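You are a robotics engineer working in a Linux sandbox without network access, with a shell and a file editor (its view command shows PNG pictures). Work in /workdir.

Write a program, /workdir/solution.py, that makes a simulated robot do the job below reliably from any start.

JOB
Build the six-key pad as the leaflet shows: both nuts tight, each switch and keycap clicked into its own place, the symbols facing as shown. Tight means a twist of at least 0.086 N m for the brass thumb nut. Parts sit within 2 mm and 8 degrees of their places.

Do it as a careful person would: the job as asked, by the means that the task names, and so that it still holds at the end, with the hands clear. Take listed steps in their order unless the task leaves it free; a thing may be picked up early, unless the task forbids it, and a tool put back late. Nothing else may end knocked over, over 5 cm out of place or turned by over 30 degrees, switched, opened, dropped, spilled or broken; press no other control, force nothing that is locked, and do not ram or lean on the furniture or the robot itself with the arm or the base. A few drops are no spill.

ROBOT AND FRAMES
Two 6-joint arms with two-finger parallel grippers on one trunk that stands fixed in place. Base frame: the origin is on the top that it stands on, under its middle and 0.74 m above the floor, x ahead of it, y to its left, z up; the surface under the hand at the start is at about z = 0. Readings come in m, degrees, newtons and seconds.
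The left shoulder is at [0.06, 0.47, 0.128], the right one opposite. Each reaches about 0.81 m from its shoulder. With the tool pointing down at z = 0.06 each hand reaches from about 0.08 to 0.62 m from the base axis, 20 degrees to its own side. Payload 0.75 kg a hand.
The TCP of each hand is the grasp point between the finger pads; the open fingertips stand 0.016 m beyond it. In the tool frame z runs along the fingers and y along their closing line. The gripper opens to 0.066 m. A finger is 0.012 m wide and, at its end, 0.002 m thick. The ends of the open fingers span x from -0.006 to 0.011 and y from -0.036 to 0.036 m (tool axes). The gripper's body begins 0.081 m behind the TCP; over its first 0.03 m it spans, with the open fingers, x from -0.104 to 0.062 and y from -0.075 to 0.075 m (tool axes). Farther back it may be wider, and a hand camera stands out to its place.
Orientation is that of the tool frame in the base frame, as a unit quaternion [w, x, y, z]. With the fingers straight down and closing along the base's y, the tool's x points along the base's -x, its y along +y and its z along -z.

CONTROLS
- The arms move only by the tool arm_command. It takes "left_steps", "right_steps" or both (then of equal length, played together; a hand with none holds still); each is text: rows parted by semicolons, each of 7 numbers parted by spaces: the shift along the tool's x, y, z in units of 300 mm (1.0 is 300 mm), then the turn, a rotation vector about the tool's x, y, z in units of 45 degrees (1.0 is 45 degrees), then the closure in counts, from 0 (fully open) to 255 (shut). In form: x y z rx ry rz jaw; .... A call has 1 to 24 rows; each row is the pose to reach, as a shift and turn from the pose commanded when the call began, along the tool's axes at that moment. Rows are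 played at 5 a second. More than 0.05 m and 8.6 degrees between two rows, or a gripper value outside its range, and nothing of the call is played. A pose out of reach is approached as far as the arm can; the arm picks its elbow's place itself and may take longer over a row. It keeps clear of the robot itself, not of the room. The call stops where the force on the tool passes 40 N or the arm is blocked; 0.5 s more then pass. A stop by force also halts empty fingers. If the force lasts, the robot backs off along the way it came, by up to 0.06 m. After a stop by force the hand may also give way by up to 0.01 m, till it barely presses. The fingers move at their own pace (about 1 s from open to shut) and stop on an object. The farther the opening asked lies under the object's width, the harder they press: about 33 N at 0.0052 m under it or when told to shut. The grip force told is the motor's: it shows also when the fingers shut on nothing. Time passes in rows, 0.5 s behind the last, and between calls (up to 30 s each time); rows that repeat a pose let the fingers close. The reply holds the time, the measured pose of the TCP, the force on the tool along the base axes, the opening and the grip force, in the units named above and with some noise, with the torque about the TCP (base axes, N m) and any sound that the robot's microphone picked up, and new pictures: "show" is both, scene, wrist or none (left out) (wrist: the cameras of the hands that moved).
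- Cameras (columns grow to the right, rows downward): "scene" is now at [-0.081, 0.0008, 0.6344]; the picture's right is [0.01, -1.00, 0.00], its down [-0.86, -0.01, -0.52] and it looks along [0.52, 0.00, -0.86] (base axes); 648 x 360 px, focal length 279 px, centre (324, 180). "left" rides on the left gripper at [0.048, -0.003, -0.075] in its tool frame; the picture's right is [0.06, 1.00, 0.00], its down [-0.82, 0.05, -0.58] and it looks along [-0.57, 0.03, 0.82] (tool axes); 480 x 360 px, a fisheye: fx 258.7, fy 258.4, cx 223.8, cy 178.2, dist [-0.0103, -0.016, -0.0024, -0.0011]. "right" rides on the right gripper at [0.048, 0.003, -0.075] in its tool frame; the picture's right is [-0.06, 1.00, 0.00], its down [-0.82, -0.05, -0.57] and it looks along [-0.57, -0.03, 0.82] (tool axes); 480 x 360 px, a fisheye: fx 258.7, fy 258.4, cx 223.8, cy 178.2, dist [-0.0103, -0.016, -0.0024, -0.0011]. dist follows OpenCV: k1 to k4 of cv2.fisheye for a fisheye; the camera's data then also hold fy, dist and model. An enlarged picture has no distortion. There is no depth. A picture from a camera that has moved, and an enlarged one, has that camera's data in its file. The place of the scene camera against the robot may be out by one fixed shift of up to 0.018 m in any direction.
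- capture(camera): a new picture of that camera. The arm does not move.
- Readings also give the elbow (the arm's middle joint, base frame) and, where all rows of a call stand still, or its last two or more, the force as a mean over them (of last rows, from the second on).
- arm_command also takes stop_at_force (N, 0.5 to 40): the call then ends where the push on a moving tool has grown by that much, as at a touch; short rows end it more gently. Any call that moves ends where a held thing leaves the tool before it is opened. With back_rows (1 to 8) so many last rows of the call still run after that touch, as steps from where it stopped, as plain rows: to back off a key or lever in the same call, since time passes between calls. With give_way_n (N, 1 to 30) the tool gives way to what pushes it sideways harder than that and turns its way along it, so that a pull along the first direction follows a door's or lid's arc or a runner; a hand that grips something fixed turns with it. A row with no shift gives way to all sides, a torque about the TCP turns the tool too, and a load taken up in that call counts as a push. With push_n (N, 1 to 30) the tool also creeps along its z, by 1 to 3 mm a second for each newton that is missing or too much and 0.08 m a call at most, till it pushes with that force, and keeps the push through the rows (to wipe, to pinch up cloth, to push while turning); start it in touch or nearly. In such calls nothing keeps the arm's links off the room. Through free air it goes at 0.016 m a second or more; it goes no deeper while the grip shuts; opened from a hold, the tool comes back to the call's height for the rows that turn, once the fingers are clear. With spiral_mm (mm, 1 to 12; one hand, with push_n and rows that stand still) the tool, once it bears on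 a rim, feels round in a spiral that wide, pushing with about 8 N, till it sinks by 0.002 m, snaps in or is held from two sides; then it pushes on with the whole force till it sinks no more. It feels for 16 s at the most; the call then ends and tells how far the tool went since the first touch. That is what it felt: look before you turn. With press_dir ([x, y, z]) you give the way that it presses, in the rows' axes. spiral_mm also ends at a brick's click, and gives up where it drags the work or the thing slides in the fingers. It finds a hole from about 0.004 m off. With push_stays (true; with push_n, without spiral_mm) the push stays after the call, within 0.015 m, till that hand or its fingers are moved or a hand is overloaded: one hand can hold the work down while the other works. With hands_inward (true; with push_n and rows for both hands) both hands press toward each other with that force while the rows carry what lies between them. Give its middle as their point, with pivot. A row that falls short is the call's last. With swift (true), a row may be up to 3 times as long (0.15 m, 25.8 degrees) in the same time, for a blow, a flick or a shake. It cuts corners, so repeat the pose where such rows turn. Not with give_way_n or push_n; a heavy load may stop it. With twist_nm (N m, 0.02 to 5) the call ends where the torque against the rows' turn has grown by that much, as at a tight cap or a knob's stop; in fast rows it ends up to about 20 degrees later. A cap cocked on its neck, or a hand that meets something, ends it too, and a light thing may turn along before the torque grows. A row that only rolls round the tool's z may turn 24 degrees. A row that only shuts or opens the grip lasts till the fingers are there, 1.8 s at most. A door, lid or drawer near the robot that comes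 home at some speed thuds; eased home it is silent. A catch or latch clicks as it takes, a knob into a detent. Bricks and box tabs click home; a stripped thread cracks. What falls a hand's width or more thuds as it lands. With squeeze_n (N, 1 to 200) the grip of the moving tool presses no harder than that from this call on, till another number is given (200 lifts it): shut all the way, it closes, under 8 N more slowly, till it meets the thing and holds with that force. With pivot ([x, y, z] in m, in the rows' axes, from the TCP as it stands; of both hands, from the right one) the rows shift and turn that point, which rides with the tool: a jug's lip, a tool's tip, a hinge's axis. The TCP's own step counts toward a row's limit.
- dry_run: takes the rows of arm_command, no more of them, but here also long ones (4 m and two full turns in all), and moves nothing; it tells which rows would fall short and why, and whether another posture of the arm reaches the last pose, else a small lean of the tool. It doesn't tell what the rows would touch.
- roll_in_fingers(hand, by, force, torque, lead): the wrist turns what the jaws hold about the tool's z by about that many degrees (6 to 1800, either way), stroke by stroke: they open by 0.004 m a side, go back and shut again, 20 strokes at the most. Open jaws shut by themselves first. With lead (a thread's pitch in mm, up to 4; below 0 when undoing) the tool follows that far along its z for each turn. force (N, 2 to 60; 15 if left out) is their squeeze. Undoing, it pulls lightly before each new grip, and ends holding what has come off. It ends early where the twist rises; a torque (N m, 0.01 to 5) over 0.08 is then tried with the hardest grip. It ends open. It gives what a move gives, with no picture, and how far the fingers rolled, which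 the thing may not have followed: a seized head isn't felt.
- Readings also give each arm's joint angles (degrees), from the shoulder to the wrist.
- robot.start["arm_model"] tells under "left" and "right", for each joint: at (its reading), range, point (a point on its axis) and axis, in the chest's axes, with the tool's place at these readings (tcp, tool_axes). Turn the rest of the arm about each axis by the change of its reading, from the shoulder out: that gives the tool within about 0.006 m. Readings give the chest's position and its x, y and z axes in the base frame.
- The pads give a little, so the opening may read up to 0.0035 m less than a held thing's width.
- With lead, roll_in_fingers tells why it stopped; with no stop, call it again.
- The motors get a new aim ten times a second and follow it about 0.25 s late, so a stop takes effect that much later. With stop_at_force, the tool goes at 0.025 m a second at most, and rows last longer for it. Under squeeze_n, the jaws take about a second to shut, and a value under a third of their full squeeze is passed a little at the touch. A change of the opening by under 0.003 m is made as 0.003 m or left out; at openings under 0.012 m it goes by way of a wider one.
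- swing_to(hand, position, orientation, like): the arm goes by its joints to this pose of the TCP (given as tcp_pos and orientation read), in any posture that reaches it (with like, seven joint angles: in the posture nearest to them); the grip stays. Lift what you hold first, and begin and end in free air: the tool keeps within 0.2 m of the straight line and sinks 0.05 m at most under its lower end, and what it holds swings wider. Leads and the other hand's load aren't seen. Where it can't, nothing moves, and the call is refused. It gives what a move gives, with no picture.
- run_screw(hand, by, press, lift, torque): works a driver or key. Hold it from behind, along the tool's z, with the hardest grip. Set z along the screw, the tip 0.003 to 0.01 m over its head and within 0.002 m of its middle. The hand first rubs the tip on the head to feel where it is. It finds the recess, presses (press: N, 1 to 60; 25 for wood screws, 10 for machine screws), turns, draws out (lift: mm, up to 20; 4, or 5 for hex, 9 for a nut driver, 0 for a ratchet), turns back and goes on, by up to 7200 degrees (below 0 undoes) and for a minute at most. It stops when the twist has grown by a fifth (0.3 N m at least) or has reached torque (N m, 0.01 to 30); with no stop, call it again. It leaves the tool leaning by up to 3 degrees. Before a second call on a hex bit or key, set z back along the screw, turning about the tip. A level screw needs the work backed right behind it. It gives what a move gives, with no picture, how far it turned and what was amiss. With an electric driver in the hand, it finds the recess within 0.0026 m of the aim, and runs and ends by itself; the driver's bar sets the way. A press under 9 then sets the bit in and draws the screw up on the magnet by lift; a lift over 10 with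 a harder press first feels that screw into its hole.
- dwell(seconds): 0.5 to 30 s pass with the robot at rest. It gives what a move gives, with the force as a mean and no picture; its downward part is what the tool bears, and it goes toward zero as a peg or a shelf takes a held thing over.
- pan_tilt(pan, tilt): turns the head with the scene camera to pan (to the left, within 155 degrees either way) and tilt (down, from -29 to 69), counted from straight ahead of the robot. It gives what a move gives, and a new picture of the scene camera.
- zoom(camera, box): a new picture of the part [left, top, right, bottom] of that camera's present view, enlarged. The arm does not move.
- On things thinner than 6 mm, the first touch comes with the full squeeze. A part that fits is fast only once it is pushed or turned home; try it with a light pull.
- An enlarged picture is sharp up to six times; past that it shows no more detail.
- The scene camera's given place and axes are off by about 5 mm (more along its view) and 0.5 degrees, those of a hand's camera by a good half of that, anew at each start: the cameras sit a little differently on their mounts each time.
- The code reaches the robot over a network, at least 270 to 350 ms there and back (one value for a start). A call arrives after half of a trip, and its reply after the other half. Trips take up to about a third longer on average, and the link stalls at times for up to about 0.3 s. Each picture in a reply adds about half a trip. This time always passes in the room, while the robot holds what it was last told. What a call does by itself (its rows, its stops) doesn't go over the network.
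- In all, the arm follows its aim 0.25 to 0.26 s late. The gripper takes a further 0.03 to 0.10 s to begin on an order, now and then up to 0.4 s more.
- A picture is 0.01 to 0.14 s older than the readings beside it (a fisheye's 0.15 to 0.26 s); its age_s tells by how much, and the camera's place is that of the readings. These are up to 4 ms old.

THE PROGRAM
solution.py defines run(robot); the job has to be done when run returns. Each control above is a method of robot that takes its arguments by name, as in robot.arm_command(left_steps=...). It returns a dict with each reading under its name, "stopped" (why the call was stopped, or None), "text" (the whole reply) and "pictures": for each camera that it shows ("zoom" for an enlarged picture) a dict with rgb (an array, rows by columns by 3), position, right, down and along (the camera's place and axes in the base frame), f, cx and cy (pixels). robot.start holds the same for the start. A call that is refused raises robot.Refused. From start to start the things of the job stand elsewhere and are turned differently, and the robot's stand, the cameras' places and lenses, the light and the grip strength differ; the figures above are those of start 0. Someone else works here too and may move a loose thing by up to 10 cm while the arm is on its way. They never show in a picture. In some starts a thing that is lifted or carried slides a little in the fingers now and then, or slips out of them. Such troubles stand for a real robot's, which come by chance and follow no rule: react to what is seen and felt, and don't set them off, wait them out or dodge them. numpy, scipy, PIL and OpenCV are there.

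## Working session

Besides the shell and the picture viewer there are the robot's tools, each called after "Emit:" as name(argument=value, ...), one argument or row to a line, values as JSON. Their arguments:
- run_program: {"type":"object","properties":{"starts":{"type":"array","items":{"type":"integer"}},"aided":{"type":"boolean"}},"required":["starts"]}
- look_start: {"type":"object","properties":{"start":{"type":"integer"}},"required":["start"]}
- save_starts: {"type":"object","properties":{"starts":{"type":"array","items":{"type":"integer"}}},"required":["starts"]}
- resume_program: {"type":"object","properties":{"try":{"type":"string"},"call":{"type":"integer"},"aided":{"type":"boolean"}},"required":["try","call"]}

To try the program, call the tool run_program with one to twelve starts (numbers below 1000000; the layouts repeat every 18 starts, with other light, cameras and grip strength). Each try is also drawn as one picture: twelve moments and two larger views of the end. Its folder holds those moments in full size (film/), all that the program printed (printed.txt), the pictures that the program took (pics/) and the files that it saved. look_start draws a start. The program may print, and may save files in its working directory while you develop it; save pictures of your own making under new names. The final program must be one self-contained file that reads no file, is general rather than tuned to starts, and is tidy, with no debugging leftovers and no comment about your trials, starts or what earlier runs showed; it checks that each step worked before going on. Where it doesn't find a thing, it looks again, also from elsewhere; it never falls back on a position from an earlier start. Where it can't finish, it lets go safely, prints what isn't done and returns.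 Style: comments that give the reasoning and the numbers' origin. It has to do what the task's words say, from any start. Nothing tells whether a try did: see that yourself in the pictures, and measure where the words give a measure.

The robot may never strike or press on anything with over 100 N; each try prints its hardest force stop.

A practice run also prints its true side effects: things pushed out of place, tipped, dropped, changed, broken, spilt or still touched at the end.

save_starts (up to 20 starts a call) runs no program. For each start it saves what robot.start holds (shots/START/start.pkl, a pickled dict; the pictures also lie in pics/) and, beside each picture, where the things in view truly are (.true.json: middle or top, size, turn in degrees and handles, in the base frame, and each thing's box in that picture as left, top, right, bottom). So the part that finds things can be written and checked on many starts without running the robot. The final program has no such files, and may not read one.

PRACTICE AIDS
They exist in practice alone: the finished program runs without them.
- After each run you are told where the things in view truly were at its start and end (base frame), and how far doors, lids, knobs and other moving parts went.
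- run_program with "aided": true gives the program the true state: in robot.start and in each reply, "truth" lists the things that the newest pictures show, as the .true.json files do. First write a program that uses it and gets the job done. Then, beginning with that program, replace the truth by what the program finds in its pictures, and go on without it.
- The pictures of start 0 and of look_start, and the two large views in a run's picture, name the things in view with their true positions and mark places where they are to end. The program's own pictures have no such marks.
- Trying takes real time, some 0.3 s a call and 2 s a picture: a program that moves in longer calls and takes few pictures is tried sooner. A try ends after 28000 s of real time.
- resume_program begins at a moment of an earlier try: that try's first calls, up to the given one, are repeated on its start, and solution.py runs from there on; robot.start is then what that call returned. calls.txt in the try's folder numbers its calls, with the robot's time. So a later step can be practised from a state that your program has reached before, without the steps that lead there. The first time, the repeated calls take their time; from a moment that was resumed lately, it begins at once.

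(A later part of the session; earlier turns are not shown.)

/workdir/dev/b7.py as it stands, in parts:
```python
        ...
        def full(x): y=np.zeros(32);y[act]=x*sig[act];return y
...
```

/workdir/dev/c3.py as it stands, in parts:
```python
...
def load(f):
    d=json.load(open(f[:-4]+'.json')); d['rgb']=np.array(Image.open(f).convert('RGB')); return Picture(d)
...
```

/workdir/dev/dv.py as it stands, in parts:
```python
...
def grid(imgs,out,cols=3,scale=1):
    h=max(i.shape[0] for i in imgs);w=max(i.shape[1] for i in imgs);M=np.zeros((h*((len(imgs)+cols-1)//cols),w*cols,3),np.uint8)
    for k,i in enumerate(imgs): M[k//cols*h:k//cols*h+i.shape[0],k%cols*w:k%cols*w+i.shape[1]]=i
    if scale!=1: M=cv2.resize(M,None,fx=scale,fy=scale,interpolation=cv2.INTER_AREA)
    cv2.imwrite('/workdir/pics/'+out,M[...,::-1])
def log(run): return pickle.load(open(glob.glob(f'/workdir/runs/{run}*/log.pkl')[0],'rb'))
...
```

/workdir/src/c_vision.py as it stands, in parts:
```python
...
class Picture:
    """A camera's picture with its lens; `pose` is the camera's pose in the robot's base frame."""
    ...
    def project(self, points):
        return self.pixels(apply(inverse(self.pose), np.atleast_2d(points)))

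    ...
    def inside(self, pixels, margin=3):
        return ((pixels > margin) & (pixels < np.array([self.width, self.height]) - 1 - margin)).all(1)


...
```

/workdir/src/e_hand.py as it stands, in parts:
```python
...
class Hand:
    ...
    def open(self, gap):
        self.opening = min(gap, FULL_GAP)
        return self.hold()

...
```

```bash
cd /workdir; cat src/c_vision.py src/d_arm.py
```

```text
from b_shapes import *


# ---------------------------------------------------------------- pictures and model fitting

class Picture:
    """A camera's picture with its lens; `pose` is the camera's pose in the robot's base frame."""

    def __init__(self, data):
        self.rgb = data["rgb"]
        self.height, self.width = self.rgb.shape[:2]
        axes = np.stack([data["right"], data["down"], data["along"]], 1)
        self.pose = pose(nearest_rotation(axes), data["position"])
        self.focal = np.array([data["f"], data.get("fy", data["f"])])
        self.centre = np.array([data["cx"], data["cy"]]) - 0.5      # pixel middles count from 0.5
        self.fisheye = data.get("dist")
        self.smooth = cv2.GaussianBlur(self.rgb.astype(np.float32), (0, 0), 1.0)

    def _bend(self, theta):
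        return 1 + sum(k * theta ** (2 * i + 2) for i, k in enumerate(self.fisheye))

    def pixels(self, points):
        """Where points, given in the camera's frame, show."""
        if self.fisheye is None:
            return points[:, :2] / np.maximum(points[:, 2:], 1e-4) * self.focal + self.centre
        r = np.hypot(points[:, :1], points[:, 1:2]) + 1e-12
        theta = np.arctan2(r, points[:, 2:])
        return points[:, :2] / r * theta * self._bend(theta) * self.focal + self.centre

    def rays(self, pixels):
        m = (np.atleast_2d(pixels) - self.centre) / self.focal
        if self.fisheye is None:
            return unit(np.c_[m, np.ones(len(m))])
        bent = theta = np.linalg.norm(m, axis=1, keepdims=True) + 1e-12
        for _ in range(6):
            theta = bent / self._bend(theta)
        return np.c_[m / bent * np.sin(theta), np.cos(theta)]

    def project(self, points):
        return self.pixels(apply(inverse(self.pose), np.atleast_2d(points)))

    def on_level(self, pixels, z):
        """Where the pixels' rays meet the level plane at height z."""
        rays = self.rays(pixels) @ self.pose[:3, :3].T
        return self.pose[:3, 3] + rays * ((z - self.pose[2, 3]) / np.minimum(rays[:, 2:], -1e-3))

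    def inside(self, pixels, margin=3):
        return ((pixels > margin) & (pixels < np.array([self.width, self.height]) - 1 - margin)).all(1)


class Outline:
    """Points every few pixels along the edges of a shape at pose T that a picture shows."""

    def __init__(self, picture, shape, T, step=5.0, screen=None, clip=True):
        view = inverse(picture.pose) @ T
        eye, e = inverse(view)[:3, 3], shape.edges
        sight = eye - e[:, :3]
        sides = (e[:, 6:9] * sight).sum(1) * (e[:, 9:] * sight).sum(1)
        a, b = apply(view, e[:, :3]), apply(view, e[:, 3:6])
        length = np.linalg.norm(picture.pixels(a) - picture.pixels(b), axis=1).clip(0, 3000)
        # Carrying the remainder from edge to edge samples a ring of short edges evenly, too.
        reach = np.cumsum(np.where(sides <= 0, length, 0))
        at = np.arange(step / 2, reach[-1], step)
        i = np.searchsorted(reach, at)
        along = e[i, 3:6] - e[i, :3]
        points = e[i, 3:6] - along * ((reach[i] - at) / length[i])[:, None]
        seen = apply(view, points)
        keep = (seen[:, 2] > 0.01) & (picture.inside(picture.pixels(seen)) | (not clip))
        keep[keep] = ~shape.hides(points[keep], eye)
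        if screen is not None:
            keep[keep] = ~screen.hides(apply(T, points[keep]), picture.pose[:3, 3])
        self.picture, self.points, self.edge = picture, points[keep], i[keep]
        self.pixels = picture.pixels(seen[keep])
        self.tangents = unit(picture.pixels(apply(view, self.points + unit(along[keep]) * 1e-4)) - self.pixels)
        self.normals = self.tangents[:, ::-1] * (-1, 1)

    def match(self, radius):
        """Finds the picture's edge across each point, within `radius` pixels."""
        offsets = np.arange(-radius - 1, radius + 1.01, 0.5)
        profile = 0
        for slide in (-1.5, 0, 1.5):
            at = (self.pixels + self.tangents * slide)[:, None] + self.normals[:, None] * offsets[:, None]
            profile = profile + cv2.remap(self.picture.smooth, at.astype(np.float32), None, cv2.INTER_LINEAR,
                                          borderMode=cv2.BORDER_REPLICATE) / 3
        # The grain grows with the root of the brightness, so slopes are judged against that.
        profile = profile * 4 / np.sqrt(profile.mean(1, keepdims=True) + 8)
        slope = np.linalg.norm(profile[:, 2:] - profile[:, :-2], axis=2)
        before, here, after, offsets = slope[:, :-2], slope[:, 1:-1], slope[:, 2:], offsets[2:-2]
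        merit = ((here >= before) & (here >= after)) * here / (here + 3) * np.exp(-0.8 * (offsets / radius) ** 2)
        best = np.arange(len(merit)), merit.argmax(1)
        a, b, c = before[best], here[best], after[best]
        offset = offsets[best[1]] + 0.5 * np.clip(0.5 * (a - c) / np.minimum(a - 2 * b + c, -1e-6), -1, 1)
        self.found = self.pixels + self.normals * offset[:, None]
        self.weights = (merit[best] > 0) * (b > 0.8) * (b / (b + 2)) ** 2      # 0.8: the grain's slope

    def misfit(self, T):
        """Distances (pixels) to the found edges at pose T, and their change with a step of T."""
        view = inverse(self.picture.pose) @ T
        seen = apply(view, self.points)
        pixels = self.picture.pixels(seen)
        pull = np.stack([((self.picture.pixels(seen + axis * 1e-6) - pixels) * self.normals).sum(1) / 1e-6
                         for axis in view[:3, :3].T], 1)
        return ((self.found - pixels) * self.normals).sum(1), np.c_[pull, np.cross(self.points, pull)]


class Fit:
    """A fitted pose, the share of the model's edges that the pictures confirm, and its information."""

    def __init__(self, T, share=0.0, count=0, information=np.zeros((6, 6))):
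        self.pose, self.share, self.count, self.information = T, share, count, information


def refine(pictures, shape, T, prior=None, radii=(8, 5, 3, 2), screen=None):
    """Moves a shape from pose T till its edges lie on those of the pictures.

    prior(T) gives what else is known of the pose, as misfits in standard deviations.
    """
    start = T
    prior = prior or (lambda T: to_vector(inverse(start) @ T) / ((20 * MM,) * 3 + (10 * DEG,) * 3))
    for radius in radii:
        outlines = [o for o in (Outline(p, shape, T, screen=screen) for p in pictures) if len(o.points)]
        if sum(len(o.points) for o in outlines) < 12:
            return Fit(T)
        for outline in outlines:
            outline.match(radius)
        found = np.concatenate([o.weights for o in outlines])
        known = prior(T)
        slope = np.stack([(prior(T @ from_vector(step * 1e-6)) - known) / 1e-6 for step in np.eye(6)], 1)
        for width in (0.5, 0.3, 0.2, 0.2):
            misfit, J = (np.concatenate(x) for x in zip(*(o.misfit(T) for o in outlines)))
            # Neighbouring points share their errors, so ten of them count as one of 1 px.
            weights = 0.1 * found / (1 + (misfit / max(0.5, radius * width)) ** 2)
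            information = J.T @ (J * weights[:, None])
            T = T @ from_vector(np.linalg.solve(information + slope.T @ slope + np.eye(6) * 1e-3,
                                                J.T @ (misfit * weights) - slope.T @ prior(T)))
    return Fit(T, float(np.mean((np.abs(misfit) < 1) * np.minimum(1, found / 0.4))), len(found), information)


class EdgeMap:
    """A shrunken picture's edge strength in eight directions, to try many poses quickly."""

    def __init__(self, picture, shrink, reach):
        self.picture, self.shrink, self.reach = picture, shrink, int(np.ceil(reach / shrink))
        size = round(picture.width / shrink), round(picture.height / shrink)
        self.scale = np.divide(size, (picture.width, picture.height))
        small = cv2.resize(picture.rgb.astype(np.float32), size, interpolation=cv2.INTER_AREA)
        small = cv2.GaussianBlur(8 * np.sqrt(small + 8), (0, 0), 0.8)
        gx, gy = cv2.Sobel(small, -1, 1, 0) / 8, cv2.Sobel(small, -1, 0, 1) / 8
        xx, xy, yy = (gx * gx).sum(2), (gx * gy).sum(2), (gy * gy).sum(2)
        strength = np.sqrt(xx + yy)
        self.pad = 2 * self.reach + 1
        self.maps = []
        for a in np.arange(8) * np.pi / 4:
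            agree = ((xx - yy) * np.cos(a) + 2 * xy * np.sin(a)) / (xx + yy + 1e-6)
            merit = np.maximum(agree, 0) ** 2 * strength ** 2 / (strength ** 2 + 2.0 ** 2)
            self.maps.append(np.pad(merit.astype(np.float32), self.pad, constant_values=0.1))

    def slide(self, shape, T, screen=None):
        """The best merit of the shape's outline when slid over the picture, and the pose for it."""
        outline = Outline(self.picture, shape, T, 2.5 * self.shrink, screen, clip=False)
        r = self.reach
        at = np.round((outline.pixels + 0.5) * self.scale - 0.5).astype(int) + self.pad
        near = ((at >= r) & (at < np.array(self.maps[0].shape[::-1]) - r)).all(1)
        if near.sum() < 8:
            return 0.0, T
        bins = np.round(np.arctan2(outline.normals[:, 1], outline.normals[:, 0]) / (np.pi / 8)).astype(int) % 8
        total = sum(self.maps[k][v - r:v + r + 1, u - r:u + r + 1] for (u, v), k in zip(at[near], bins[near]))
        v, u = np.unravel_index(total.argmax(), total.shape)
        middle = apply(inverse(self.picture.pose) @ T, outline.points[near].mean(0))
        ray = self.picture.rays(self.picture.pixels(middle[None]) + (np.array([u, v]) - r) / self.scale)[0]
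        step = self.picture.pose[:3, :3] @ (ray * np.linalg.norm(middle) - middle)
        return float(total.max() / (near.sum() + 5)), shift(*step) @ T


def search(picture, shape, guesses, reach, detail, prior=None, screen=None, tries=3):
    """The best fit that starts within `reach` (m) of one of the guessed poses.

    `detail` (m) is how far a guess's outline may be off in form; it sets the coarseness.
    """
    density = picture.focal[0] / distance(picture.pose, guesses[0])
    shrink = max(1.0, detail * density)
    edges = EdgeMap(picture, shrink, reach * density)
    ranked = sorted((edges.slide(shape, T, screen) for T in guesses), key=lambda found: -found[0])
    radii = [r for r in (16, 10, 6, 4) if r < 3.5 * shrink] + [3, 2, 2]
    return max((refine([picture], shape, T, prior, radii, screen) for _, T in ranked[:tries]),
               key=lambda fit: fit.share)
from c_vision import *


# ---------------------------------------------------------------- the arm's geometry and its errors

JOINTS = [0, 1, 3, 4, 5, 6]             # the third of the seven readings is no joint
GIVE = np.array([0, 0.134, 0.118, 0, 0, 0])     # degrees that shoulder and elbow yield to 1 N m
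DOWN = pose(np.diag([-1.0, 1.0, -1.0]))  # fingers down, camera looking along the base's x


def reading(reply, side):
    w, x, y, z = reply[side + "_orientation"]
    return pose(Rotation.from_quat([x, y, z, w]).as_matrix(), reply[side + "_tcp_pos"])


class Chain:
    """An arm's kinematics from robot.start["arm_model"]; joint angles are in degrees."""

    def __init__(self, start, side):
        model, chest = start["arm_model"][side], np.array(start["chest position"])
        self.at = np.array(model["at"])[JOINTS]
        self.limits = np.array(model["range"])[JOINTS]
        self.points = np.array(model["point"])[JOINTS] + chest
        self.axes = unit(np.array(model["axis"])[JOINTS])
        self.home = pose(nearest_rotation(np.array(model["tool_axes"]).T), np.array(model["tcp"]) + chest)
        self.offsets, self.mount, self.flange = np.zeros(6), np.eye(4), np.eye(4)

    def frames(self, q):
        """The tool's pose, and a point on each joint's axis and that axis."""
        T, points, axes = self.mount, [], []
        for axis, point, a in zip(self.axes, self.points, (q + self.offsets - self.at) * DEG):
            points.append(T[:3, :3] @ point + T[:3, 3])
            axes.append(T[:3, :3] @ axis)
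            R = rotation(axis * a)
            T = T @ pose(R, point - R @ point)
        return T @ self.home @ self.flange, np.array(points), np.array(axes)

    def tool(self, q):
        return self.frames(q)[0]

    def jacobian(self, q):
        T, points, axes = self.frames(q)
        return T, np.r_[np.cross(axes, T[:3, 3] - points).T, axes.T] * DEG

    def solve(self, goal, q):
        """The joint angles near q for a pose, or None."""
        for _ in range(25):
            T, J = self.jacobian(q)
            miss = np.r_[goal[:3, 3] - T[:3, 3], to_vector(goal @ inverse(T))[3:]]
            if np.abs(miss).max() < 2e-6:
                return q
            step = np.linalg.solve(J.T @ J + 1e-10 * np.eye(6), J.T @ miss)
            q = q + step * min(1, 25 / np.abs(step).max())
        return None

    def loads(self, q):
        """Gravity's torque on each joint (N m), with guessed link masses."""
        T, points, axes = self.frames(q)
        middles = np.r_[(points[1:5] + points[2:6]) / 2, [apply(T, (0, 0, -0.09))]]
        weights = np.outer((0.8, 0.4, 0.35, 0.3, 0.6), (0, 0, -9.81))
        return np.array([np.cross(middles[max(j - 1, 0):] - points[j], weights[max(j - 1, 0):]).sum(0) @ axes[j]
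                         for j in range(6)])

    def slack(self, q):
        """How far each joint sags under its order, and how far friction lets it trail (degrees).

        Both were fitted to the readings after some 250 free moves.
        """
        load = self.loads(q)
        return load * GIVE, (0.1, 0.1, 0.08, 0.18, 0.2, 0.18) + np.abs(load) * (0, 0.09, 0.08, 0, 0, 0)
```

```bash
cd /workdir; cat src/e_hand.py
```

```text
from d_arm import *


# ---------------------------------------------------------------- one hand: moving, gripping, looking

FULL_GAP = 66.0                         # mm, at a closure of 0 counts
TIPS = shift(3.4 * MM, 0, 15.8 * MM)    # the fingers' ends, from the TCP


class Trouble(Exception):
    """A step did not work out; the text says what was seen or felt."""


class Hand:
    """An arm with its gripper and camera.

    The readings come from the motors and are off by millimetres and degrees, so two chains
    are kept: `told` is what the robot believes, `chain` is calibrated with the camera. Poses
    outside this class are the calibrated ones.
    """

    def __init__(self, robot, side):
        self.robot, self.side = robot, side
        self.told, self.chain = Chain(robot.start, side), Chain(robot.start, side)
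        self.shoulder = self.told.points[1]
        self.lens = Picture(robot.start["pictures"][side])
        self.camera = inverse(self.told.home @ TIPS) @ self.lens.pose
        self.chain.flange = TIPS
        self.order = None       # the pose last ordered, as the robot counts; None after a stop
        self.opening = FULL_GAP
        self.note(robot.start)

    def note(self, reply):
        angles = np.array(reply[self.side + "_joint angles"])[JOINTS]
        finer = self.told.solve(reading(reply, self.side), angles)
        self.q = angles if finer is None or np.abs(finer - angles).max() > 1 else finer
        self.pose, self.moved = self.chain.tool(self.q), True
        self.gap = reply[self.side + "_finger_gap"] / MM
        self.force = np.array(reply[self.side + "_wrist_force"])
        self.torque = np.array(reply[self.side + "_wrist_torque"])
        return reply

    def joints(self, goal):
        """Joint angles for a pose, with the elbow up and the wrist bent down, or None."""
        toward = goal[:3, 3] - 0.215 * goal[:3, 2] - self.shoulder
        q = np.array([self.told.axes[0, 2] * bearing(toward), 20.0, 55, 0, 100, 0])
        home = self.chain.tool(q)
        q[5] = to_vector(goal @ inverse(home))[3:] @ self.chain.frames(q)[2][5] / DEG
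        q = self.chain.solve(goal, q)
        if q is None:
            return None
        q = wrap(q)
        return q if self.headroom(q) > 3 and q[4] > 15 else None

    def headroom(self, q):
        return float(np.minimum(q - self.told.limits[:, 0], self.told.limits[:, 1] - q).min())

    # ---- moving

    def anchor(self):
        """Rows count from the last order, which a stop leaves unknown: gives a known one again."""
        order = self.told.tool(self.q - self.told.slack(self.q)[0])
        x, y, z, w = Rotation.from_matrix(order[:3, :3]).as_quat()
        try:
            self.note(self.robot.swing_to(hand=self.side, position=order[:3, 3].tolist(), orientation=[w, x, y, z]))
        except self.robot.Refused:
            pass
        self.order = order

    def send(self, orders, **options):
        """Plays joint orders as rows, each within a row's limits of 0.05 m and 8.6 degrees."""
        if self.order is None:
            self.anchor()
        poses, last = [], self.order
        for goal in map(self.told.tool, orders):
            n = int(max(distance(last, goal) / 0.048, angle(last, goal) / 8.3)) + 1
            step = to_vector(inverse(last) @ goal)
            poses += [last @ from_vector(step * i / n) for i in range(1, n + 1)]
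            last = goal
        closure = round(255 * (1 - self.opening / FULL_GAP))
        while poses:
            batch, poses = poses[:24], poses[24:]
            steps = (to_vector(inverse(self.order) @ T) / ((0.3,) * 3 + (45 * DEG,) * 3) for T in batch)
            rows = ";".join(" ".join(f"{v:.6f}" for v in step) + f" {closure}" for step in steps)
            reply = self.note(self.robot.arm_command(**{self.side + "_steps": rows}, **options))
            self.order = batch[-1]
            if reply["stopped"]:
                self.order = reading(reply, self.side)
                break
        return reply

    def follow(self, path, **options):
        """Leads the joints along a path, ordering ahead of it by their sag and friction."""
        orders, last = [], self.q
        for q in path:
            sag, friction = self.told.slack(q)
            orders.append(q - sag + friction * np.clip((q - last) / 0.1, -1, 1))
            last = q
        return self.send(orders, **options)

    def press(self, goal, *newtons):
        """Bears straight down at `goal` with each force for a row.

        The soft joints are springs: each is ordered ahead by what its share of the force bends it.
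        An order that simply lies deeper would also shove sideways, by half as much.
        """
        q = self.chain.solve(goal, self.q)
        sag, friction = self.told.slack(q)
        levers = -self.chain.jacobian(q)[1][2] / DEG * (0, 1, 1, 0, 0, 0)
        return self.send([q - sag + (friction * np.sign(levers) + GIVE * levers * force) * (force > 0)
                          for force in newtons])

    def line(self, goal, step):
        """The joint path of a straight move, `step` metres a row."""
        n = int(max(distance(self.pose, goal) / step, angle(self.pose, goal) / 6)) + 1
        twist, path = to_vector(inverse(self.pose) @ goal), [self.q]
        for i in range(1, n + 1):
            q = self.chain.solve(self.pose @ from_vector(twist * i / n), path[-1])
            if q is None or self.headroom(q) < 0:
                raise Trouble("a straight move leaves the arm's reach")
            path.append(q)
        return path[1:]

    def glide(self, goal, step=0.012, **options):
        return self.follow(self.line(goal, step), **options)

    def settle(self, goal, across=0.6 * MM, upright=0.8 * MM, points=((0, 0, 0),), tries=6):
        """Corrects the pose till the given points of the tool are where they should be.

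        The joints stick and slip by 0.1 to 0.2 degrees, so each try lands anew within about 0.5 mm.
        """
        for attempt in range(tries + 1):
            self.rest()
            miss = apply(goal, points) - apply(self.pose, points)
            good = np.linalg.norm(miss[:, :2], axis=1).max() < across and np.abs(miss[:, 2]).max() < upright
            if good or attempt == tries:
                return good
            self.glide(goal)

    def hold(self, rows=1, **options):
        """Repeats the last order, as while the fingers move."""
        if self.order is None:
            self.anchor()
        return self.send([self.told.solve(self.order, self.q)] * rows, **options)

    def roll(self, degrees, step=23.0, **options):
        """Turns the wrist's last joint alone, so that the rest of the arm stays put."""
        n = int(abs(degrees) / step) + 1
        closure = round(255 * (1 - self.opening / FULL_GAP))
        rows = ";".join(f"0 0 0 0 0 {degrees / 45 * i / n:.5f} {closure}" for i in range(1, n + 1))
        reply = self.note(self.robot.arm_command(**{self.side + "_steps": rows}, **options))
        self.order = reading(reply, self.side) if reply["stopped"] else self.order @ turn("z", degrees)
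        return reply

    def open(self, gap):
        self.opening = min(gap, FULL_GAP)
        return self.hold()

    def grip(self, newtons):
        self.opening = 0.0
        return self.hold(squeeze_n=newtons)

    # ---- looking

    def rest(self):
        """Lets the arm come to a stand: it creeps on for a moment after a move."""
        if self.moved:
            self.note(self.robot.dwell(seconds=0.5))
        self.moved = False

    def look(self, points=None, margin=1.15):
        """The whole view, or an enlarged one of the points (sharp up to six times: 80 pixels)."""
        self.rest()
        if points is None:
            picture = Picture(self.robot.capture(camera=self.side)["pictures"][self.side])
        else:
            pixels = self.lens.pixels(apply(inverse(self.pose @ self.camera), points))
            size = np.array([self.lens.width, self.lens.height])
            low, high = pixels.min(0).clip(0, size), pixels.max(0).clip(0, size)
            half = np.clip((high - low).max() / 2 * margin, 40, 150)
            middle = np.clip((low + high) / 2, half + 1, size - half - 1)
            box = np.r_[middle - half, middle + half].tolist()
            picture = Picture(self.robot.zoom(camera=self.side, box=box)["pictures"]["zoom"])
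        picture.pose = self.pose @ self.camera
        return picture

    def screen(self):
        return Shape().add(finger_screen(self.gap), self.pose, edges=False)

    # ---- calibration

    def find_fingers(self):
        """The camera sits about 3 mm off its given place; the fingers' outline shows where."""
        fingers = finger_shape(self.gap)
        picture = self.look(apply(self.pose, fingers.edges[:, :3]), 1.5)
        picture.pose = self.camera
        guesses = [shift(*self.camera[:3, 2] * depth * MM) for depth in range(-8, 9, 2)]
        fit = search(picture, fingers, guesses, 10 * MM, 0.6 * MM,
                     lambda T: to_vector(T) / ((3 * MM,) * 3 + (0.3 * DEG,) * 3))
        if fit.share > 0.75:
            self.camera = inverse(fit.pose) @ self.camera
        return fit.share > 0.75

    # How large each error tends to be: joint zeros (degrees), the arm's stand, the fingers.
    ERRORS = np.r_[0.8, 0.7, 0.7, 2.3, 1.0, 3.0, [2.5 * MM] * 3, [0.5 * DEG] * 3,
                   0.5 * MM, 0.5 * MM, 1.2 * MM, [0.3 * DEG] * 3]

    def set_errors(self, x):
        x = x * self.ERRORS
        self.chain.offsets = x[:6]
        self.chain.mount = shift(*self.shoulder) @ from_vector(x[6:12]) @ shift(*-self.shoulder)
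        self.chain.flange = TIPS @ from_vector(x[12:])
        self.pose = self.chain.tool(self.q)

    def calibrate(self, sightings, pad):
        """Finds the arm's errors that make all sightings agree on one base that lies flat on the table.

        A sighting is the joint angles, the base's pose in the camera's frame and that fit's information.
        Returns the base's pose and each sighting's misfit in standard deviations.
        """
        roots = [3 * np.linalg.cholesky(information + np.eye(6)).T for _, _, information in sightings]

        def base(x):
            return pad @ shift(*x[18:20] * 8 * MM) @ turn("z", x[20])

        def misfits(x):
            self.set_errors(x[:18])
            return np.array([root @ to_vector(inverse(self.chain.tool(q) @ self.camera @ view) @ base(x))
                             for (q, view, _), root in zip(sightings, roots)])

        x, weights = np.zeros(21), np.ones(len(sightings))
        for _ in range(5):
            now = misfits(x)
            J = np.stack([((misfits(x + step * 1e-4) - now) * weights[:, None]).ravel() / 1e-4 for step in np.eye(21)], 1)
            x = x - np.linalg.solve(J.T @ J + np.eye(21), J.T @ (now * weights[:, None]).ravel() + x)
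            sizes = np.sqrt((misfits(x) ** 2).mean(1))
            weights = 1 / np.sqrt(1 + (sizes / 2) ** 2)
        return base(x), sizes
```

```bash
cd /workdir; cat dev/exp.py dev/dv.py dev/harness.py solution.py
```

```text
from harness import *
from e_hand import *
B=base_shape(); BOARD=board_shape(); PLATE=plate_shape(); NUT=nut_shape(); SW=switch_shape(); CAPS={k:cap_shape(v) for k,v in SYMBOLS.items()}
NP=[0]
def dbg(pic,*items,screen=None):
    im=None
    for (sh,T),c in zip(items,((255,0,255),(0,255,255),(255,255,0))): im=draw(pic,sh,T,im,c,screen=screen,step=5)
    NP[0]+=1; cv2.imwrite('d%03d.png'%NP[0],(im if im is not None else pic.rgb)[...,::-1]); return NP[0]
def travel(h,goal,z=.075):
    assert h.joints(goal) is not None,'reach'
    if h.pose[2,3]<z-.003: h.glide(shift(z=z-h.pose[2,3])@h.pose,.03)
    top=h.joints(shift(z=max(0,z-goal[2,3]))@goal); n=int(max(np.abs(top-h.q).max()/7,distance(h.chain.tool(top),h.pose)/.04))+1
    h.follow([h.q+(top-h.q)*i/n for i in range(1,n+1)])
    if goal[2,3]<z: h.glide(goal,.02)
def calibrate(h,pad):
    S=[]; out=bearing(pad[:3,3]-h.shoulder); pad0=pad
    for yaw,pitch,roll in [(0,0,0),(-45,10,-15),(-100,-10,15),(-150,0,0),(45,-15,15),(100,10,-15),(150,0,10),(0,-15,0)]:
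        R=turn('z',out+yaw)@DOWN@turn('y',pitch)@turn('x',roll)
        for d,ax in ((.18,-.42),(.22,-.42),(.26,-.3),(.26,-.6)):
            goal=shift(*(pad[:3,3]+[0,0,.015]-R[:3,:3]@(h.camera[:3,3]+d*unit(np.array([ax,0,.91])))))@R
            if h.joints(goal) is not None and np.linalg.norm(goal[:2,3])>.17 and goal[0,3]<.4: break
        else: continue
        travel(h,goal); pic=h.look(apply(pad,B.corners))
        G=[shift(z=z)@pad@turn('z',a) for a in (range(-12,13,3) if len(S)<3 else (-3,0,3)) for z in ((-.015,0,.015) if len(S)<3 else (0,))]
        f=search(pic,B,G,.04 if len(S)<3 else .015,2.5*MM,screen=h.screen(),tries=5)
        if f.share>.5: S.append((h.q,inverse(pic.pose)@f.pose,f.information)); pad,sz=h.calibrate(S,pad0)
    print('cal',sz,h.chain.offsets,show(h.chain.flange))
    return pad
def park(h): travel(h,shift(.3,.47 if h.side=='left' else -.47,.2)@DOWN)
def setup(robot):
    R=Proxy(robot); H={s:Hand(R,s) for s in('left','right')}
    for s,h in H.items(): park(h); h.find_fingers()
    R.capture(camera='scene'); t=R.truth['keypad base']; pad=shift(*t['centre'][:2])@turn('z',t['yaw']); pads={}
    for s in('right','left'):
        pads[s]=calibrate(H[s],pad)
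        if s=='right': park(H[s])
    return R,H,pads
def tpose(R,name,zc):
    t=R.truth[name]; return shift(*t['centre'])@turn('z',t['yaw'])@turn('y',t['tilt'])@shift(z=-zc*MM)
def near(T0,p,r): 
    return lambda T:to_vector(inverse(T0)@T)/((p*MM,)*3+(r*DEG,)*3)
def resting(T0,z=1.5,r=.7):
    def prior(T):
        return np.r_[(T[:3,3]-T0[:3,3])/(.02,.02,z*MM),np.cross(T[2,:3],T0[2,:3])/(r*DEG),to_vector(T@inverse(T0))[5]/1.0]
    return prior
def polish(pic,shape,f,prior,scr):
    T=f.pose; px=distance(pic.pose,T)/pic.focal[0]; ray=unit(T[:3,3]-pic.pose[:3,3]); size=np.linalg.norm(shape.corners,axis=1).max(); a=4*px/size
    G=[T]+[shift(*ray*s*a*distance(pic.pose,T))@T for s in(-1,1)]+[T@pose(rotation(ax*s*a)) for ax in np.eye(3) for s in(-1,1)]
    g=search(pic,shape,G,16*px,2.5*px,prior,scr,4)
    if g.share>f.share+.05: print('   polish',round(f.share,2),round(g.share,2))
    return max(f,g,key=lambda f:f.share)
def sight(h,shape,T,reach=.008,yaws=(0,),detail=.8,extra=None,prior=None,tag=''):
    pts=apply(T,shape.corners); pic=h.look(np.r_[pts+reach*.7,pts-reach*.7]); scr=h.screen()
    if extra: scr.add(*extra,False)
    c=T[:3,3]; G=[shift(*c)@turn('z',a)@shift(*-c)@T for a in yaws]
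    f=search(pic,shape,G,reach,detail*MM,prior or resting(T),scr); f=polish(pic,shape,f,prior or resting(T),scr)
    print(' sight',tag,dbg(pic,(shape,f.pose),screen=scr),round(f.share,2),f.count,show(inverse(T)@f.pose)); return f.pose
def inhand(h,shape,G,tag='',reach=.003):
    pic=h.look(apply(h.pose@G,shape.corners),1.3); T=h.pose@G
    f=search(pic,shape,[T@turn('y',a) for a in (-6,0,6)] if len(shape.corners) and np.ptp(shape.corners[:,0])<.05 else [T],reach,.5*MM,near(T,3,8),h.screen()); f=polish(pic,shape,f,near(T,3,8),h.screen()); G2=inverse(h.pose)@f.pose
    print(' inhand',tag,dbg(pic,(shape,f.pose),screen=h.screen()),round(f.share,2),f.count,show(inverse(G)@G2),'gap',round(h.gap,1)); return G2
def best(h,options):
    c=[(abs(q[5])+abs(q[3]),i) for i,T in enumerate(options) for q in [h.joints(T)] if q is not None]
    return min(c)[1]
def pick(h,shape,T,grasps,width,force=20,yaws=(0,),back=.035,tag=''):
    g=grasps[best(h,[T@g for g in grasps])]
    h.opening=width+12
    travel(h,T@g@shift(z=-back)); T=sight(h,shape,T,yaws=yaws,tag=tag)
    h.glide(T@g@shift(z=-.014)); T=sight(h,shape,T,.003,tag=tag)
    h.glide(T@g@shift(z=-.001),.005); ok=h.settle(T@g,1*MM,.7*MM)
    print(' at',ok,show(inverse(T@g)@h.pose)); h.grip(force); G=inverse(h.pose)@T; print(' gap',h.gap,h.last_force if hasattr(h,'last_force') else '')
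    h.glide(shift(z=.025)@h.pose); return inhand(h,shape,G,tag)
def checkpoint(name,*state): pickle.dump(state,open(name+'.pkl','wb')); print('CHECKPOINT',name,state[0].n)
def restore(robot,run,name):
    st=pickle.load(open(f'/workdir/runs/{run}/{name}.pkl','rb')); st[0].attach(robot); return st
PT=PLATE_TOP
def stack_shape():
    s=Shape().add(B,edges=False).add(BOARD,shift(z=SEAT_Z*MM),False).add(PLATE,shift(z=(SEAT_Z+1.6)*MM),False)
    s.loop(rect(170.2, 5.15, DECK_Z + 0.05, y=-33.95)).loop(rect(170,32,PT))
    for x in KEY_X: s.loop(rect(14.24,14.24,PT,x))
    for x in STUD_X: s.loop(ring(2.2,PT,x,n=16)).prism(ring(2.05, PT, x, n=12), ring(2.05, STUD_TOP - 1.1, x, n=12), True, (False, False))
    s.corners=np.r_[rect(175,40,PT),rect(172,5,15,y=-34)]*MM
    return s
STACK=stack_shape()
def tr(R,*names): return [(n,R.truth[n]['centre'],R.truth[n]['yaw'],R.truth[n]['tilt']) for n in names]
def rest(T,shape):
    return shift(z=-apply(T,shape.corners)[:,2].min())@T
def swpose(x,y,yaw,tilt_): return rest(shift(x,y)@turn('z',yaw)@turn('y',tilt_),SW)
def swgrasp(T,lean,deep=2,z=.6):
    "hand leaning toward the stem by lean, camera side down"
    yaw=bearing(T[:3,2]); Rr=turn('z',yaw+180)@DOWN@turn('y',-lean)
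    return inverse(T)@shift(*apply(T,(0,0,z*MM)))@Rr@shift(z=deep*MM)
def place(h,shape,G,T,opening,drop=.0008,back=.02):
    goal=T@inverse(G); travel(h,shift(z=.02)@goal); G=inhand(h,shape,G); goal=T@inverse(G)
    h.glide(shift(z=drop+.002)@goal,.005); ok=h.settle(shift(z=drop)@goal,3*MM,.6*MM,[G[:3,3]]); print(' place',ok,'low',apply(h.pose@G,shape.corners)[:,2].min()*1e3,h.force)
    T=h.pose@G; h.open(opening); h.glide(h.pose@shift(z=-back)); return T
MOVES=[]
_send=Hand.send
def send(self,orders,**k):
    q0=self.q; r=_send(self,orders,**k); MOVES.append([q0,orders[-1],self.q,self.q,self.force,len(orders),self.side]); return r
_rest=Hand.rest
def rest_(self):
    _rest(self)
    if MOVES: MOVES[-1][3]=self.q
Hand.send=send; Hand.rest=rest_
def savemoves(): pickle.dump(MOVES,open('moves.pkl','wb'))
def spiral(h,push,mm):
    t=h.robot.t; r=h.hold(2,push_n=push,spiral_mm=mm); h.order=None; print('   spiral took',round(h.robot.t-t,1))
"""dev helpers"""
import sys,pickle,json,glob,os
sys.path.insert(0,'/workdir/src')
from c_vision import *
np.set_printoptions(precision=2,suppress=True,linewidth=200)
def show(T): x=to_vector(T); return np.r_[x[:3]*1000,x[3:]/DEG]
def draw(pic,sh,T,img=None,col=(255,0,255),k=1,screen=None,step=3):
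    img=cv2.resize(pic.rgb,None,fx=k,fy=k,interpolation=cv2.INTER_CUBIC) if img is None else img
    for u in (Outline(pic,sh,T,step,screen).pixels+.5)*k-.5: cv2.circle(img,(int(round(u[0]*16)),int(round(u[1]*16))),6,col,-1,cv2.LINE_AA,4)
    return img
def grid(imgs,out,cols=3,scale=1):
    h=max(i.shape[0] for i in imgs);w=max(i.shape[1] for i in imgs);M=np.zeros((h*((len(imgs)+cols-1)//cols),w*cols,3),np.uint8)
    for k,i in enumerate(imgs): M[k//cols*h:k//cols*h+i.shape[0],k%cols*w:k%cols*w+i.shape[1]]=i
    if scale!=1: M=cv2.resize(M,None,fx=scale,fy=scale,interpolation=cv2.INTER_AREA)
    cv2.imwrite('/workdir/pics/'+out,M[...,::-1])
def log(run): return pickle.load(open(glob.glob(f'/workdir/runs/{run}*/log.pkl')[0],'rb'))
def truth(n):
    out={}
    for m in (n%18,n%18+18,n%18+36):
        for f in glob.glob(f'/workdir/shots/{m}/pics/*.true.json'):
            for t in json.load(open(f))['things']:
                k=t['name']
                if k in out and np.linalg.norm(np.subtract(out[k]['centre'],t['centre']))>.01: k+='2'
                out[k]=t
    return out
def tcp(r,s):
    q=r[s+'_orientation']; return pose(Rotation.from_quat([*q[1:],q[0]]).as_matrix(),r[s+'_tcp_pos'])
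def bundle(groups,make,par,free,rounds=(4,3,2),prior=None,pw=0.3,screen=None):
    """groups: list of dict(pics=[(pic,arg)],T=pose,T0=); make(arg,**par)->Shape. Linearised joint solve."""
    for r in rounds:
        for it in range(2):
            H=np.eye(len(free))*pw**2; g=np.zeros(len(free)); back=[]; shares=[]
            for G in groups:
                Js=[];Ps=[];rs=[];ws=[]
                for pic,arg in G['pics']:
                    sh=make(arg,**par); o=Outline(pic,sh,G['T'],screen=G.get('screen'))
                    if len(o.points)<5: continue
                    o.match(r); res,J=o.misfit(G['T']); e=sh.edges[o.edge]; d=e[:,3:6]-e[:,:3]; t=((o.points-e[:,:3])*d).sum(1)/(d*d).sum(1)
                    cols=[]
                    for k in free:
                        key=(str(arg),k)
                        e2=make(arg,**{**par,k:par[k]+1e-3}).edges[o.edge]
                        dp=(e2[:,:3]+(e2[:,3:6]-e2[:,:3])*t[:,None]-o.points)/1e-3
                        cols.append((J[:,:3]*dp).sum(1))
                    Js.append(J);Ps.append(np.stack(cols,1));rs.append(res);ws.append(o.weights/(1+(res/max(.5,r*.3))**2)); shares.append(np.mean((np.abs(res)<1)*np.minimum(1,o.weights/.4)))
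                J,P,res,w=map(np.concatenate,(Js,Ps,rs,ws))
                L=np.diag(1/np.array(prior or (.05,.05,.05,1,1,1))**2)*10
                A=J.T@(J*w[:,None])+L; b=J.T@(res*w)-(L@to_vector(inverse(G['T0'])@G['T']) if 'T0' in G else 0); Bm=J.T@(P*w[:,None]); Ai=np.linalg.inv(A)
                H+=P.T@(P*w[:,None])-Bm.T@Ai@Bm; g+=P.T@(res*w)-Bm.T@Ai@b; back.append((Ai,b,Bm))
            x=np.linalg.solve(H,g); par={**par,**{k:par[k]+v for k,v in zip(free,x)}}
            for G,(Ai,b,Bm) in zip(groups,back): G['T']=G['T']@from_vector(Ai@(b-Bm@x))
    print({k:(round(float(par[k]),2),round(float(s),2)) for k,s in zip(free,np.sqrt(np.diag(np.linalg.inv(H))))},'share',np.round(np.percentile(shares,[0,25,50,100]),2))
    return par
"""dev proxy: logs calls, checkpoints"""
from dv import *
class Proxy:
    def __init__(s,robot): s._r=robot; s.start=robot.start; s.Refused=robot.Refused; s.n=0; s.log=[('start',{},robot.start)]; s.t=0; s.truth={}; s.see(robot.start)
    def see(s,r):
        s.t=r.get('time',s.t)
        t=r.get('truth')
        if t:
            seen=set()
            for x in (t if isinstance(t,list) else t['things']):
                k=x['name']+('2' if x['name'] in seen else ''); seen.add(x['name']); s.truth[k]=x
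    def __getattr__(s,name):
        if name.startswith('_'): raise AttributeError(name)
        def f(**k):
            try: r=getattr(s._r,name)(**k)
            except s.Refused as e: print('REFUSED',name,e); raise
            s.n+=1; s.see(r); s.log.append((name,k,{a:b for a,b in r.items() if a!='pictures'}))
            extra=[l for l in r.get('text','').split('\n') if l and not l.startswith(('time','left_','right_','chest','head','left joints','right joints'))] if name not in('zoom','capture') else []
            if r.get('stopped') or extra: print(f'  [{s.n} {s.t:.0f}s] {name}',r.get('stopped') or '',extra)
            return r
        return f
    def __getstate__(s): return {'n':s.n,'t':s.t,'truth':s.truth}
    def __setstate__(s,d): s.__dict__.update(d); s.log=[]
    def attach(s,robot): s._r=robot; s.Refused=robot.Refused; s.start=robot.start
    def save(s): pickle.dump(s.log,open('log.pkl','wb'))
import sys; sys.path.insert(0,'/workdir/dev')
from exp import *
def run(robot):
    R=Proxy(robot); H={s:Hand(R,s) for s in('left','right')}; out={'start':robot.start}
    for s,h in H.items(): travel(h,shift(.28,.52 if s=='left' else -.52,.2)@DOWN)
    r=R.pan_tilt(pan=0,tilt=62); out['whole']=r['pictures']['scene']; pic=Picture(out['whole'])
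    P=pic.project([(x,y,0) for x in(-.05,.56) for y in(-.48,.48)]); lo,hi=P.min(0).clip(0,(648,360)),P.max(0).clip(0,(648,360))
    w,hh=176,98; nx,ny=np.ceil((hi-lo)/(w-4,hh-4)).astype(int); out['tiles']=[]
    for v in np.linspace(lo[1],hi[1]-hh,ny):
        for u in np.linspace(lo[0],hi[0]-w,nx):
            out['tiles'].append(R.zoom(camera='scene',box=[u,v,u+w,v+hh])['pictures']['zoom'])
    out['truth']=R.truth; out['q']={s:h.q for s,h in H.items()}
    pickle.dump(out,open('survey.pkl','wb'))
```

```bash
cd /workdir; cat > dev/s1.py <<'E'
from dv import *
d=pickle.load(open('/workdir/runs/030_start109/survey.pkl','rb'))
print(d.keys(), len(d['tiles']), d['tiles'][0]['rgb'].shape, {k:v for k,v in d['tiles'][0].items() if k!='rgb'})
print({k:v for k,v in d['whole'].items() if k!='rgb'})
for k,t in d['truth'].items(): print(k,t)
L=log('011_start100'); print([ (n,k) for n,k,r in L][:25])
grid([d['whole']['rgb']],'s1.png',1,2)
E
cd dev; python3 s1.py
```

```text
dict_keys(['start', 'whole', 'tiles', 'truth', 'q']) 6 (360, 648, 3) {'position': array([-0.09,  0.  ,  0.63]), 'right': array([ 0., -1.,  0.]), 'down': array([-0.88, -0.  , -0.47]), 'along': array([ 0.47,  0.  , -0.88]), 'f': 827.9, 'cx': 695.8, 'cy': 267.4, 'age_s': 0.031}
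{'position': array([-0.09,  0.  ,  0.63]), 'right': array([ 0., -1.,  0.]), 'down': array([-0.88, -0.  , -0.47]), 'along': array([ 0.47,  0.  , -0.88]), 'f': 225.4, 'cx': 324.0, 'cy': 180.0, 'age_s': 0.044}
keypad base {'name': 'keypad base', 'centre': [0.311, 0.003, 0.016], 'size': [0.19, 0.084, 0.031], 'yaw': -94.0, 'tilt': 0, 'foot_top_z': [0.0, 0.031]}
keypad circuit board {'name': 'keypad circuit board', 'centre': [0.383, 0.235, 0.016], 'size': [0.17, 0.05, 0.005], 'yaw': -97.0, 'tilt': 0, 'foot_top_z': [0.014, 0.019]}
switch plate {'name': 'switch plate', 'centre': [0.358, -0.255, 0.017], 'size': [0.17, 0.032, 0.005], 'yaw': -90.0, 'tilt': 0, 'foot_top_z': [0.014, 0.019]}
brass thumb nut {'name': 'brass thumb nut', 'centre': [0.112, -0.05, 0.006], 'size': [0.018, 0.018, 0.012], 'yaw': -175.0, 'tilt': 0, 'foot_top_z': [0.0, 0.012]}
brass thumb nut2 {'name': 'brass thumb nut', 'centre': [0.175, -0.257, 0.006], 'size': [0.018, 0.018, 0.012], 'yaw': 85.0, 'tilt': 0, 'foot_top_z': [0.0, 0.012]}
red key switch {'name': 'red key switch', 'centre': [0.397, 0.003, 0.008], 'size': [0.016, 0.016, 0.019], 'yaw': -158.0, 'tilt': 101, 'foot_top_z': [-0.002, 0.017]}
yellow key switch {'name': 'yellow key switch', 'centre': [0.126, 0.226, 0.008], 'size': [0.016, 0.016, 0.019], 'yaw': -118.0, 'tilt': 101, 'foot_top_z': [-0.002, 0.017]}
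blue key switch {'name': 'blue key switch', 'centre': [0.127, 0.34, 0.008], 'size': [0.016, 0.016, 0.019], 'yaw': 106.0, 'tilt': 101, 'foot_top_z': [-0.002, 0.017]}
brown key switch {'name': 'brown key switch', 'centre': [0.083, 0.28, 0.008], 'size': [0.016, 0.016, 0.019], 'yaw': -15.0, 'tilt': 101, 'foot_top_z': [-0.002, 0.017]}
green key switch {'name': 'green key switch', 'centre': [0.164, 0.153, 0.008], 'size': [0.016, 0.016, 0.019], 'yaw': -76.0, 'tilt': 101, 'foot_top_z': [-0.002, 0.017]}
purple key switch {'name': 'purple key switch', 'centre': [0.204, -0.137, 0.008], 'size': [0.016, 0.016, 0.019], 'yaw': 96.0, 'tilt': 101, 'foot_top_z': [-0.002, 0.017]}
white keycap {'name': 'white keycap', 'centre': [0.186, 0.02, 0.006], 'size': [0.018, 0.018, 0.011], 'yaw': -123.0, 'tilt': 0, 'foot_top_z': [0.0, 0.011]}
teal keycap {'name': 'teal keycap', 'centre': [0.268, -0.28, 0.006], 'size': [0.018, 0.018, 0.011], 'yaw': 120.0, 'tilt': 0, 'foot_top_z': [0.0, 0.011]}
grey keycap {'name': 'grey keycap', 'centre': [0.388, -0.083, 0.006], 'size': [0.018, 0.018, 0.011], 'yaw': -154.0, 'tilt': 0, 'foot_top_z': [0.0, 0.011]}
orange keycap {'name': 'orange keycap', 'centre': [0.4, -0.123, 0.006], 'size': [0.018, 0.018, 0.011], 'yaw': 174.0, 'tilt': 0, 'foot_top_z': [0.0, 0.011]}
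black keycap {'name': 'black keycap', 'centre': [0.28, -0.208, 0.006], 'size': [0.018, 0.018, 0.011], 'yaw': -99.0, 'tilt': 0, 'foot_top_z': [0.0, 0.011]}
[('start', {}), ('swing_to', {'hand': 'left', 'position': [0.3, 0.47, 0.25], 'orientation': [0.0, 0.0, 1.0, 0.0]}), ('swing_to', {'hand': 'right', 'position': [0.3, -0.47, 0.25], 'orientation': [0.0, 0.0, 1.0, 0.0]}), ('capture', {'camera': 'scene'}), ('zoom', {'camera': 'scene', 'box': [137.1350242268496, 87.02140789046425, 313.1350242268496, 184.79918566824202]}), ('zoom', {'camera': 'scene', 'box': [252.10270521071163, 87.02140789046425, 428.10270521071163, 184.79918566824202]}), ('zoom', {'camera': 'scene', 'box': [367.07038619457364, 87.02140789046425, 543.0703861945736, 184.79918566824202]}), ('zoom', {'camera': 'scene', 'box': [137.1350242268496, 155.8576087397364, 313.1350242268496, 253.63538651751418]}), ('zoom', {'camera': 'scene', 'box': [252.10270521071163, 155.8576087397364, 428.10270521071163, 253.63538651751418]}), ('zoom', {'camera': 'scene', 'box': [367.07038619457364, 155.8576087397364, 543.0703861945736, 253.63538651751418]}), ('zoom', {'camera': 'scene', 'box': [137.1350242268496, 224.69380958900854, 313.1350242268496, 322.4715873667863]}), ('zoom', {'camera': 'scene', 'box': [252.10270521071163, 224.69380958900854, 428.10270521071163, 322.4715873667863]}), ('zoom', {'camera': 'scene', 'box': [367.07038619457364, 224.69380958900854, 543.0703861945736, 322.4715873667863]}), ('zoom', {'camera': 'scene', 'box': [225.8914892587407, 2.427259732479797, 485.8914892587407, 146.4272597324798]}), ('arm_command', {'left_steps': '0.000000 0.000000 0.000000 0.000000 0.000000 0.000000 0;0.000000 0.000000 0.000000 0.000000 0.000000 0.000000 0;0.000000 0.000000 0.000000 0.000000 0.000000 0.000000 0'}), ('capture',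 {'camera': 'left'}), ('zoom', {'camera': 'left', 'box': [104.0, 100.0, 344.0, 340.0]}), ('arm_command', {'left_steps': '0.000000 0.000000 0.000000 0.000000 0.000000 0.000000 128;0.000000 0.000000 0.000000 0.000000 0.000000 0.000000 128;0.000000 0.000000 0.000000 0.000000 0.000000 0.000000 128'}), ('capture', {'camera': 'left'}), ('zoom', {'camera': 'left', 'box': [104.0, 100.0, 344.0, 340.0]}), ('arm_command', {'left_steps': '0.000000 0.000000 0.000000 0.000000 0.000000 0.000000 220;0.000000 0.000000 0.000000 0.000000 0.000000 0.000000 220;0.000000 0.000000 0.000000 0.000000 0.000000 0.000000 220'}), ('capture', {'camera': 'left'}), ('zoom', {'camera': 'left', 'box': [104.0, 100.0, 344.0, 340.0]}), ('arm_command', {'left_steps': '0.000000 0.000000 0.000000 0.000000 0.000000 0.000000 0'}), ('swing_to', {'hand': 'left', 'position': [0.36767586731293855, 0.05591572600524272, 0.15386611591780605], 'orientation': [-0.027448319265346622, 0.8563309752390613, -0.5152909546667421, -0.020471508353395066]})]
```

View /workdir/pics/s1.png

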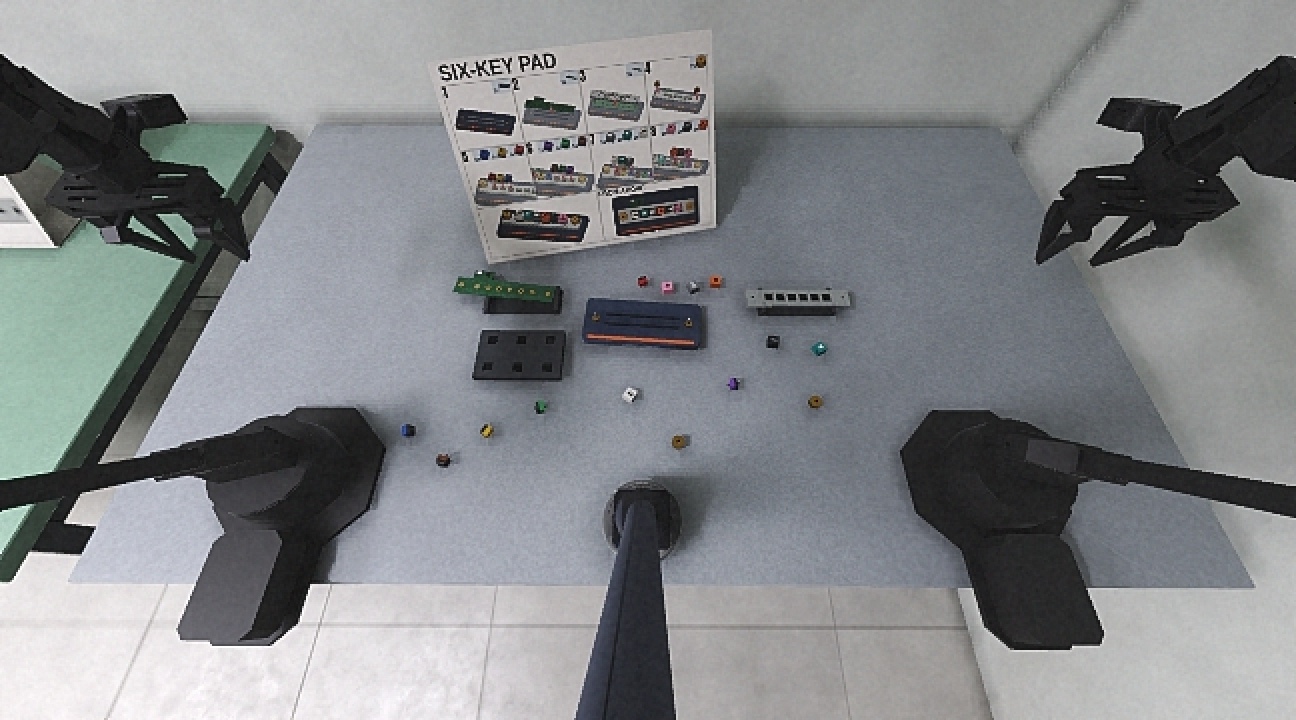

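```bash
cd /workdir; cat > dev/sv.py <<'E'
"""survey dataset"""
from dv import *
def load(n):
    if n>=109:
        d=pickle.load(open(f'/workdir/runs/030_start{n}/survey.pkl','rb')); return d['start'],d['whole'],d['tiles']
    L=log(f'011_start{n}'); whole=L[3][2]['pictures']['scene']
    tiles=[r['pictures']['zoom'] for nm,k,r in L[4:] if nm=='zoom' and k['camera']=='scene' and abs(k['box'][2]-k['box'][0]-176)<1]
    return L[0][2],whole,tiles
def ortho(pics,z=0.005,res=0.001,X=(-.06,.60),Y=(-.5,.5)):
    xs=np.arange(X[1],X[0],-res); ys=np.arange(Y[1],Y[0],-res)
    P=np.stack(np.meshgrid(xs,ys,indexing='ij'),-1).reshape(-1,2); P=np.c_[P,np.full(len(P),z)]
    out=np.zeros((len(xs),len(ys),3),np.uint8)
    for p in pics:
        uv=p.project(P); ok=p.inside(uv,1).reshape(len(xs),len(ys))
        im=cv2.remap(p.rgb,uv.reshape(len(xs),len(ys),2).astype(np.float32),None,cv2.INTER_LINEAR); out[ok]=im[ok]
    return out
E
cat > dev/s2.py <<'E'
from sv import *
ims=[]
for n in range(100,118):
    s,w,t=load(n); im=ortho([Picture(w)]+[Picture(x) for x in t]); cv2.putText(im,f'{n} L{n%18}',(10,30),0,1,(255,0,0),2); ims.append(im); print(n,len(t),w['f'],t[0]['f'])
for i in range(3): grid(ims[6*i:6*i+6],f's2_{i}.png',2,.9)
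E
cd dev; python3 s2.py
```

```text
100 9 249.8 919.5
101 12 276.8 1018.8
102 12 291.2 1071.7
103 9 250.9 923.5
104 9 261.0 960.8
105 12 272.2 1001.9
106 9 233.6 860.0
107 12 299.1 1100.9
108 12 277.7 1022.5
109 6 225.4 827.9
110 9 271.2 996.2
111 9 255.6 939.1
112 9 286.1 1050.9
113 6 232.1 852.5
114 6 229.7 844.0
115 9 281.5 1034.2
116 6 218.1 801.2
117 9 261.0 958.8
```

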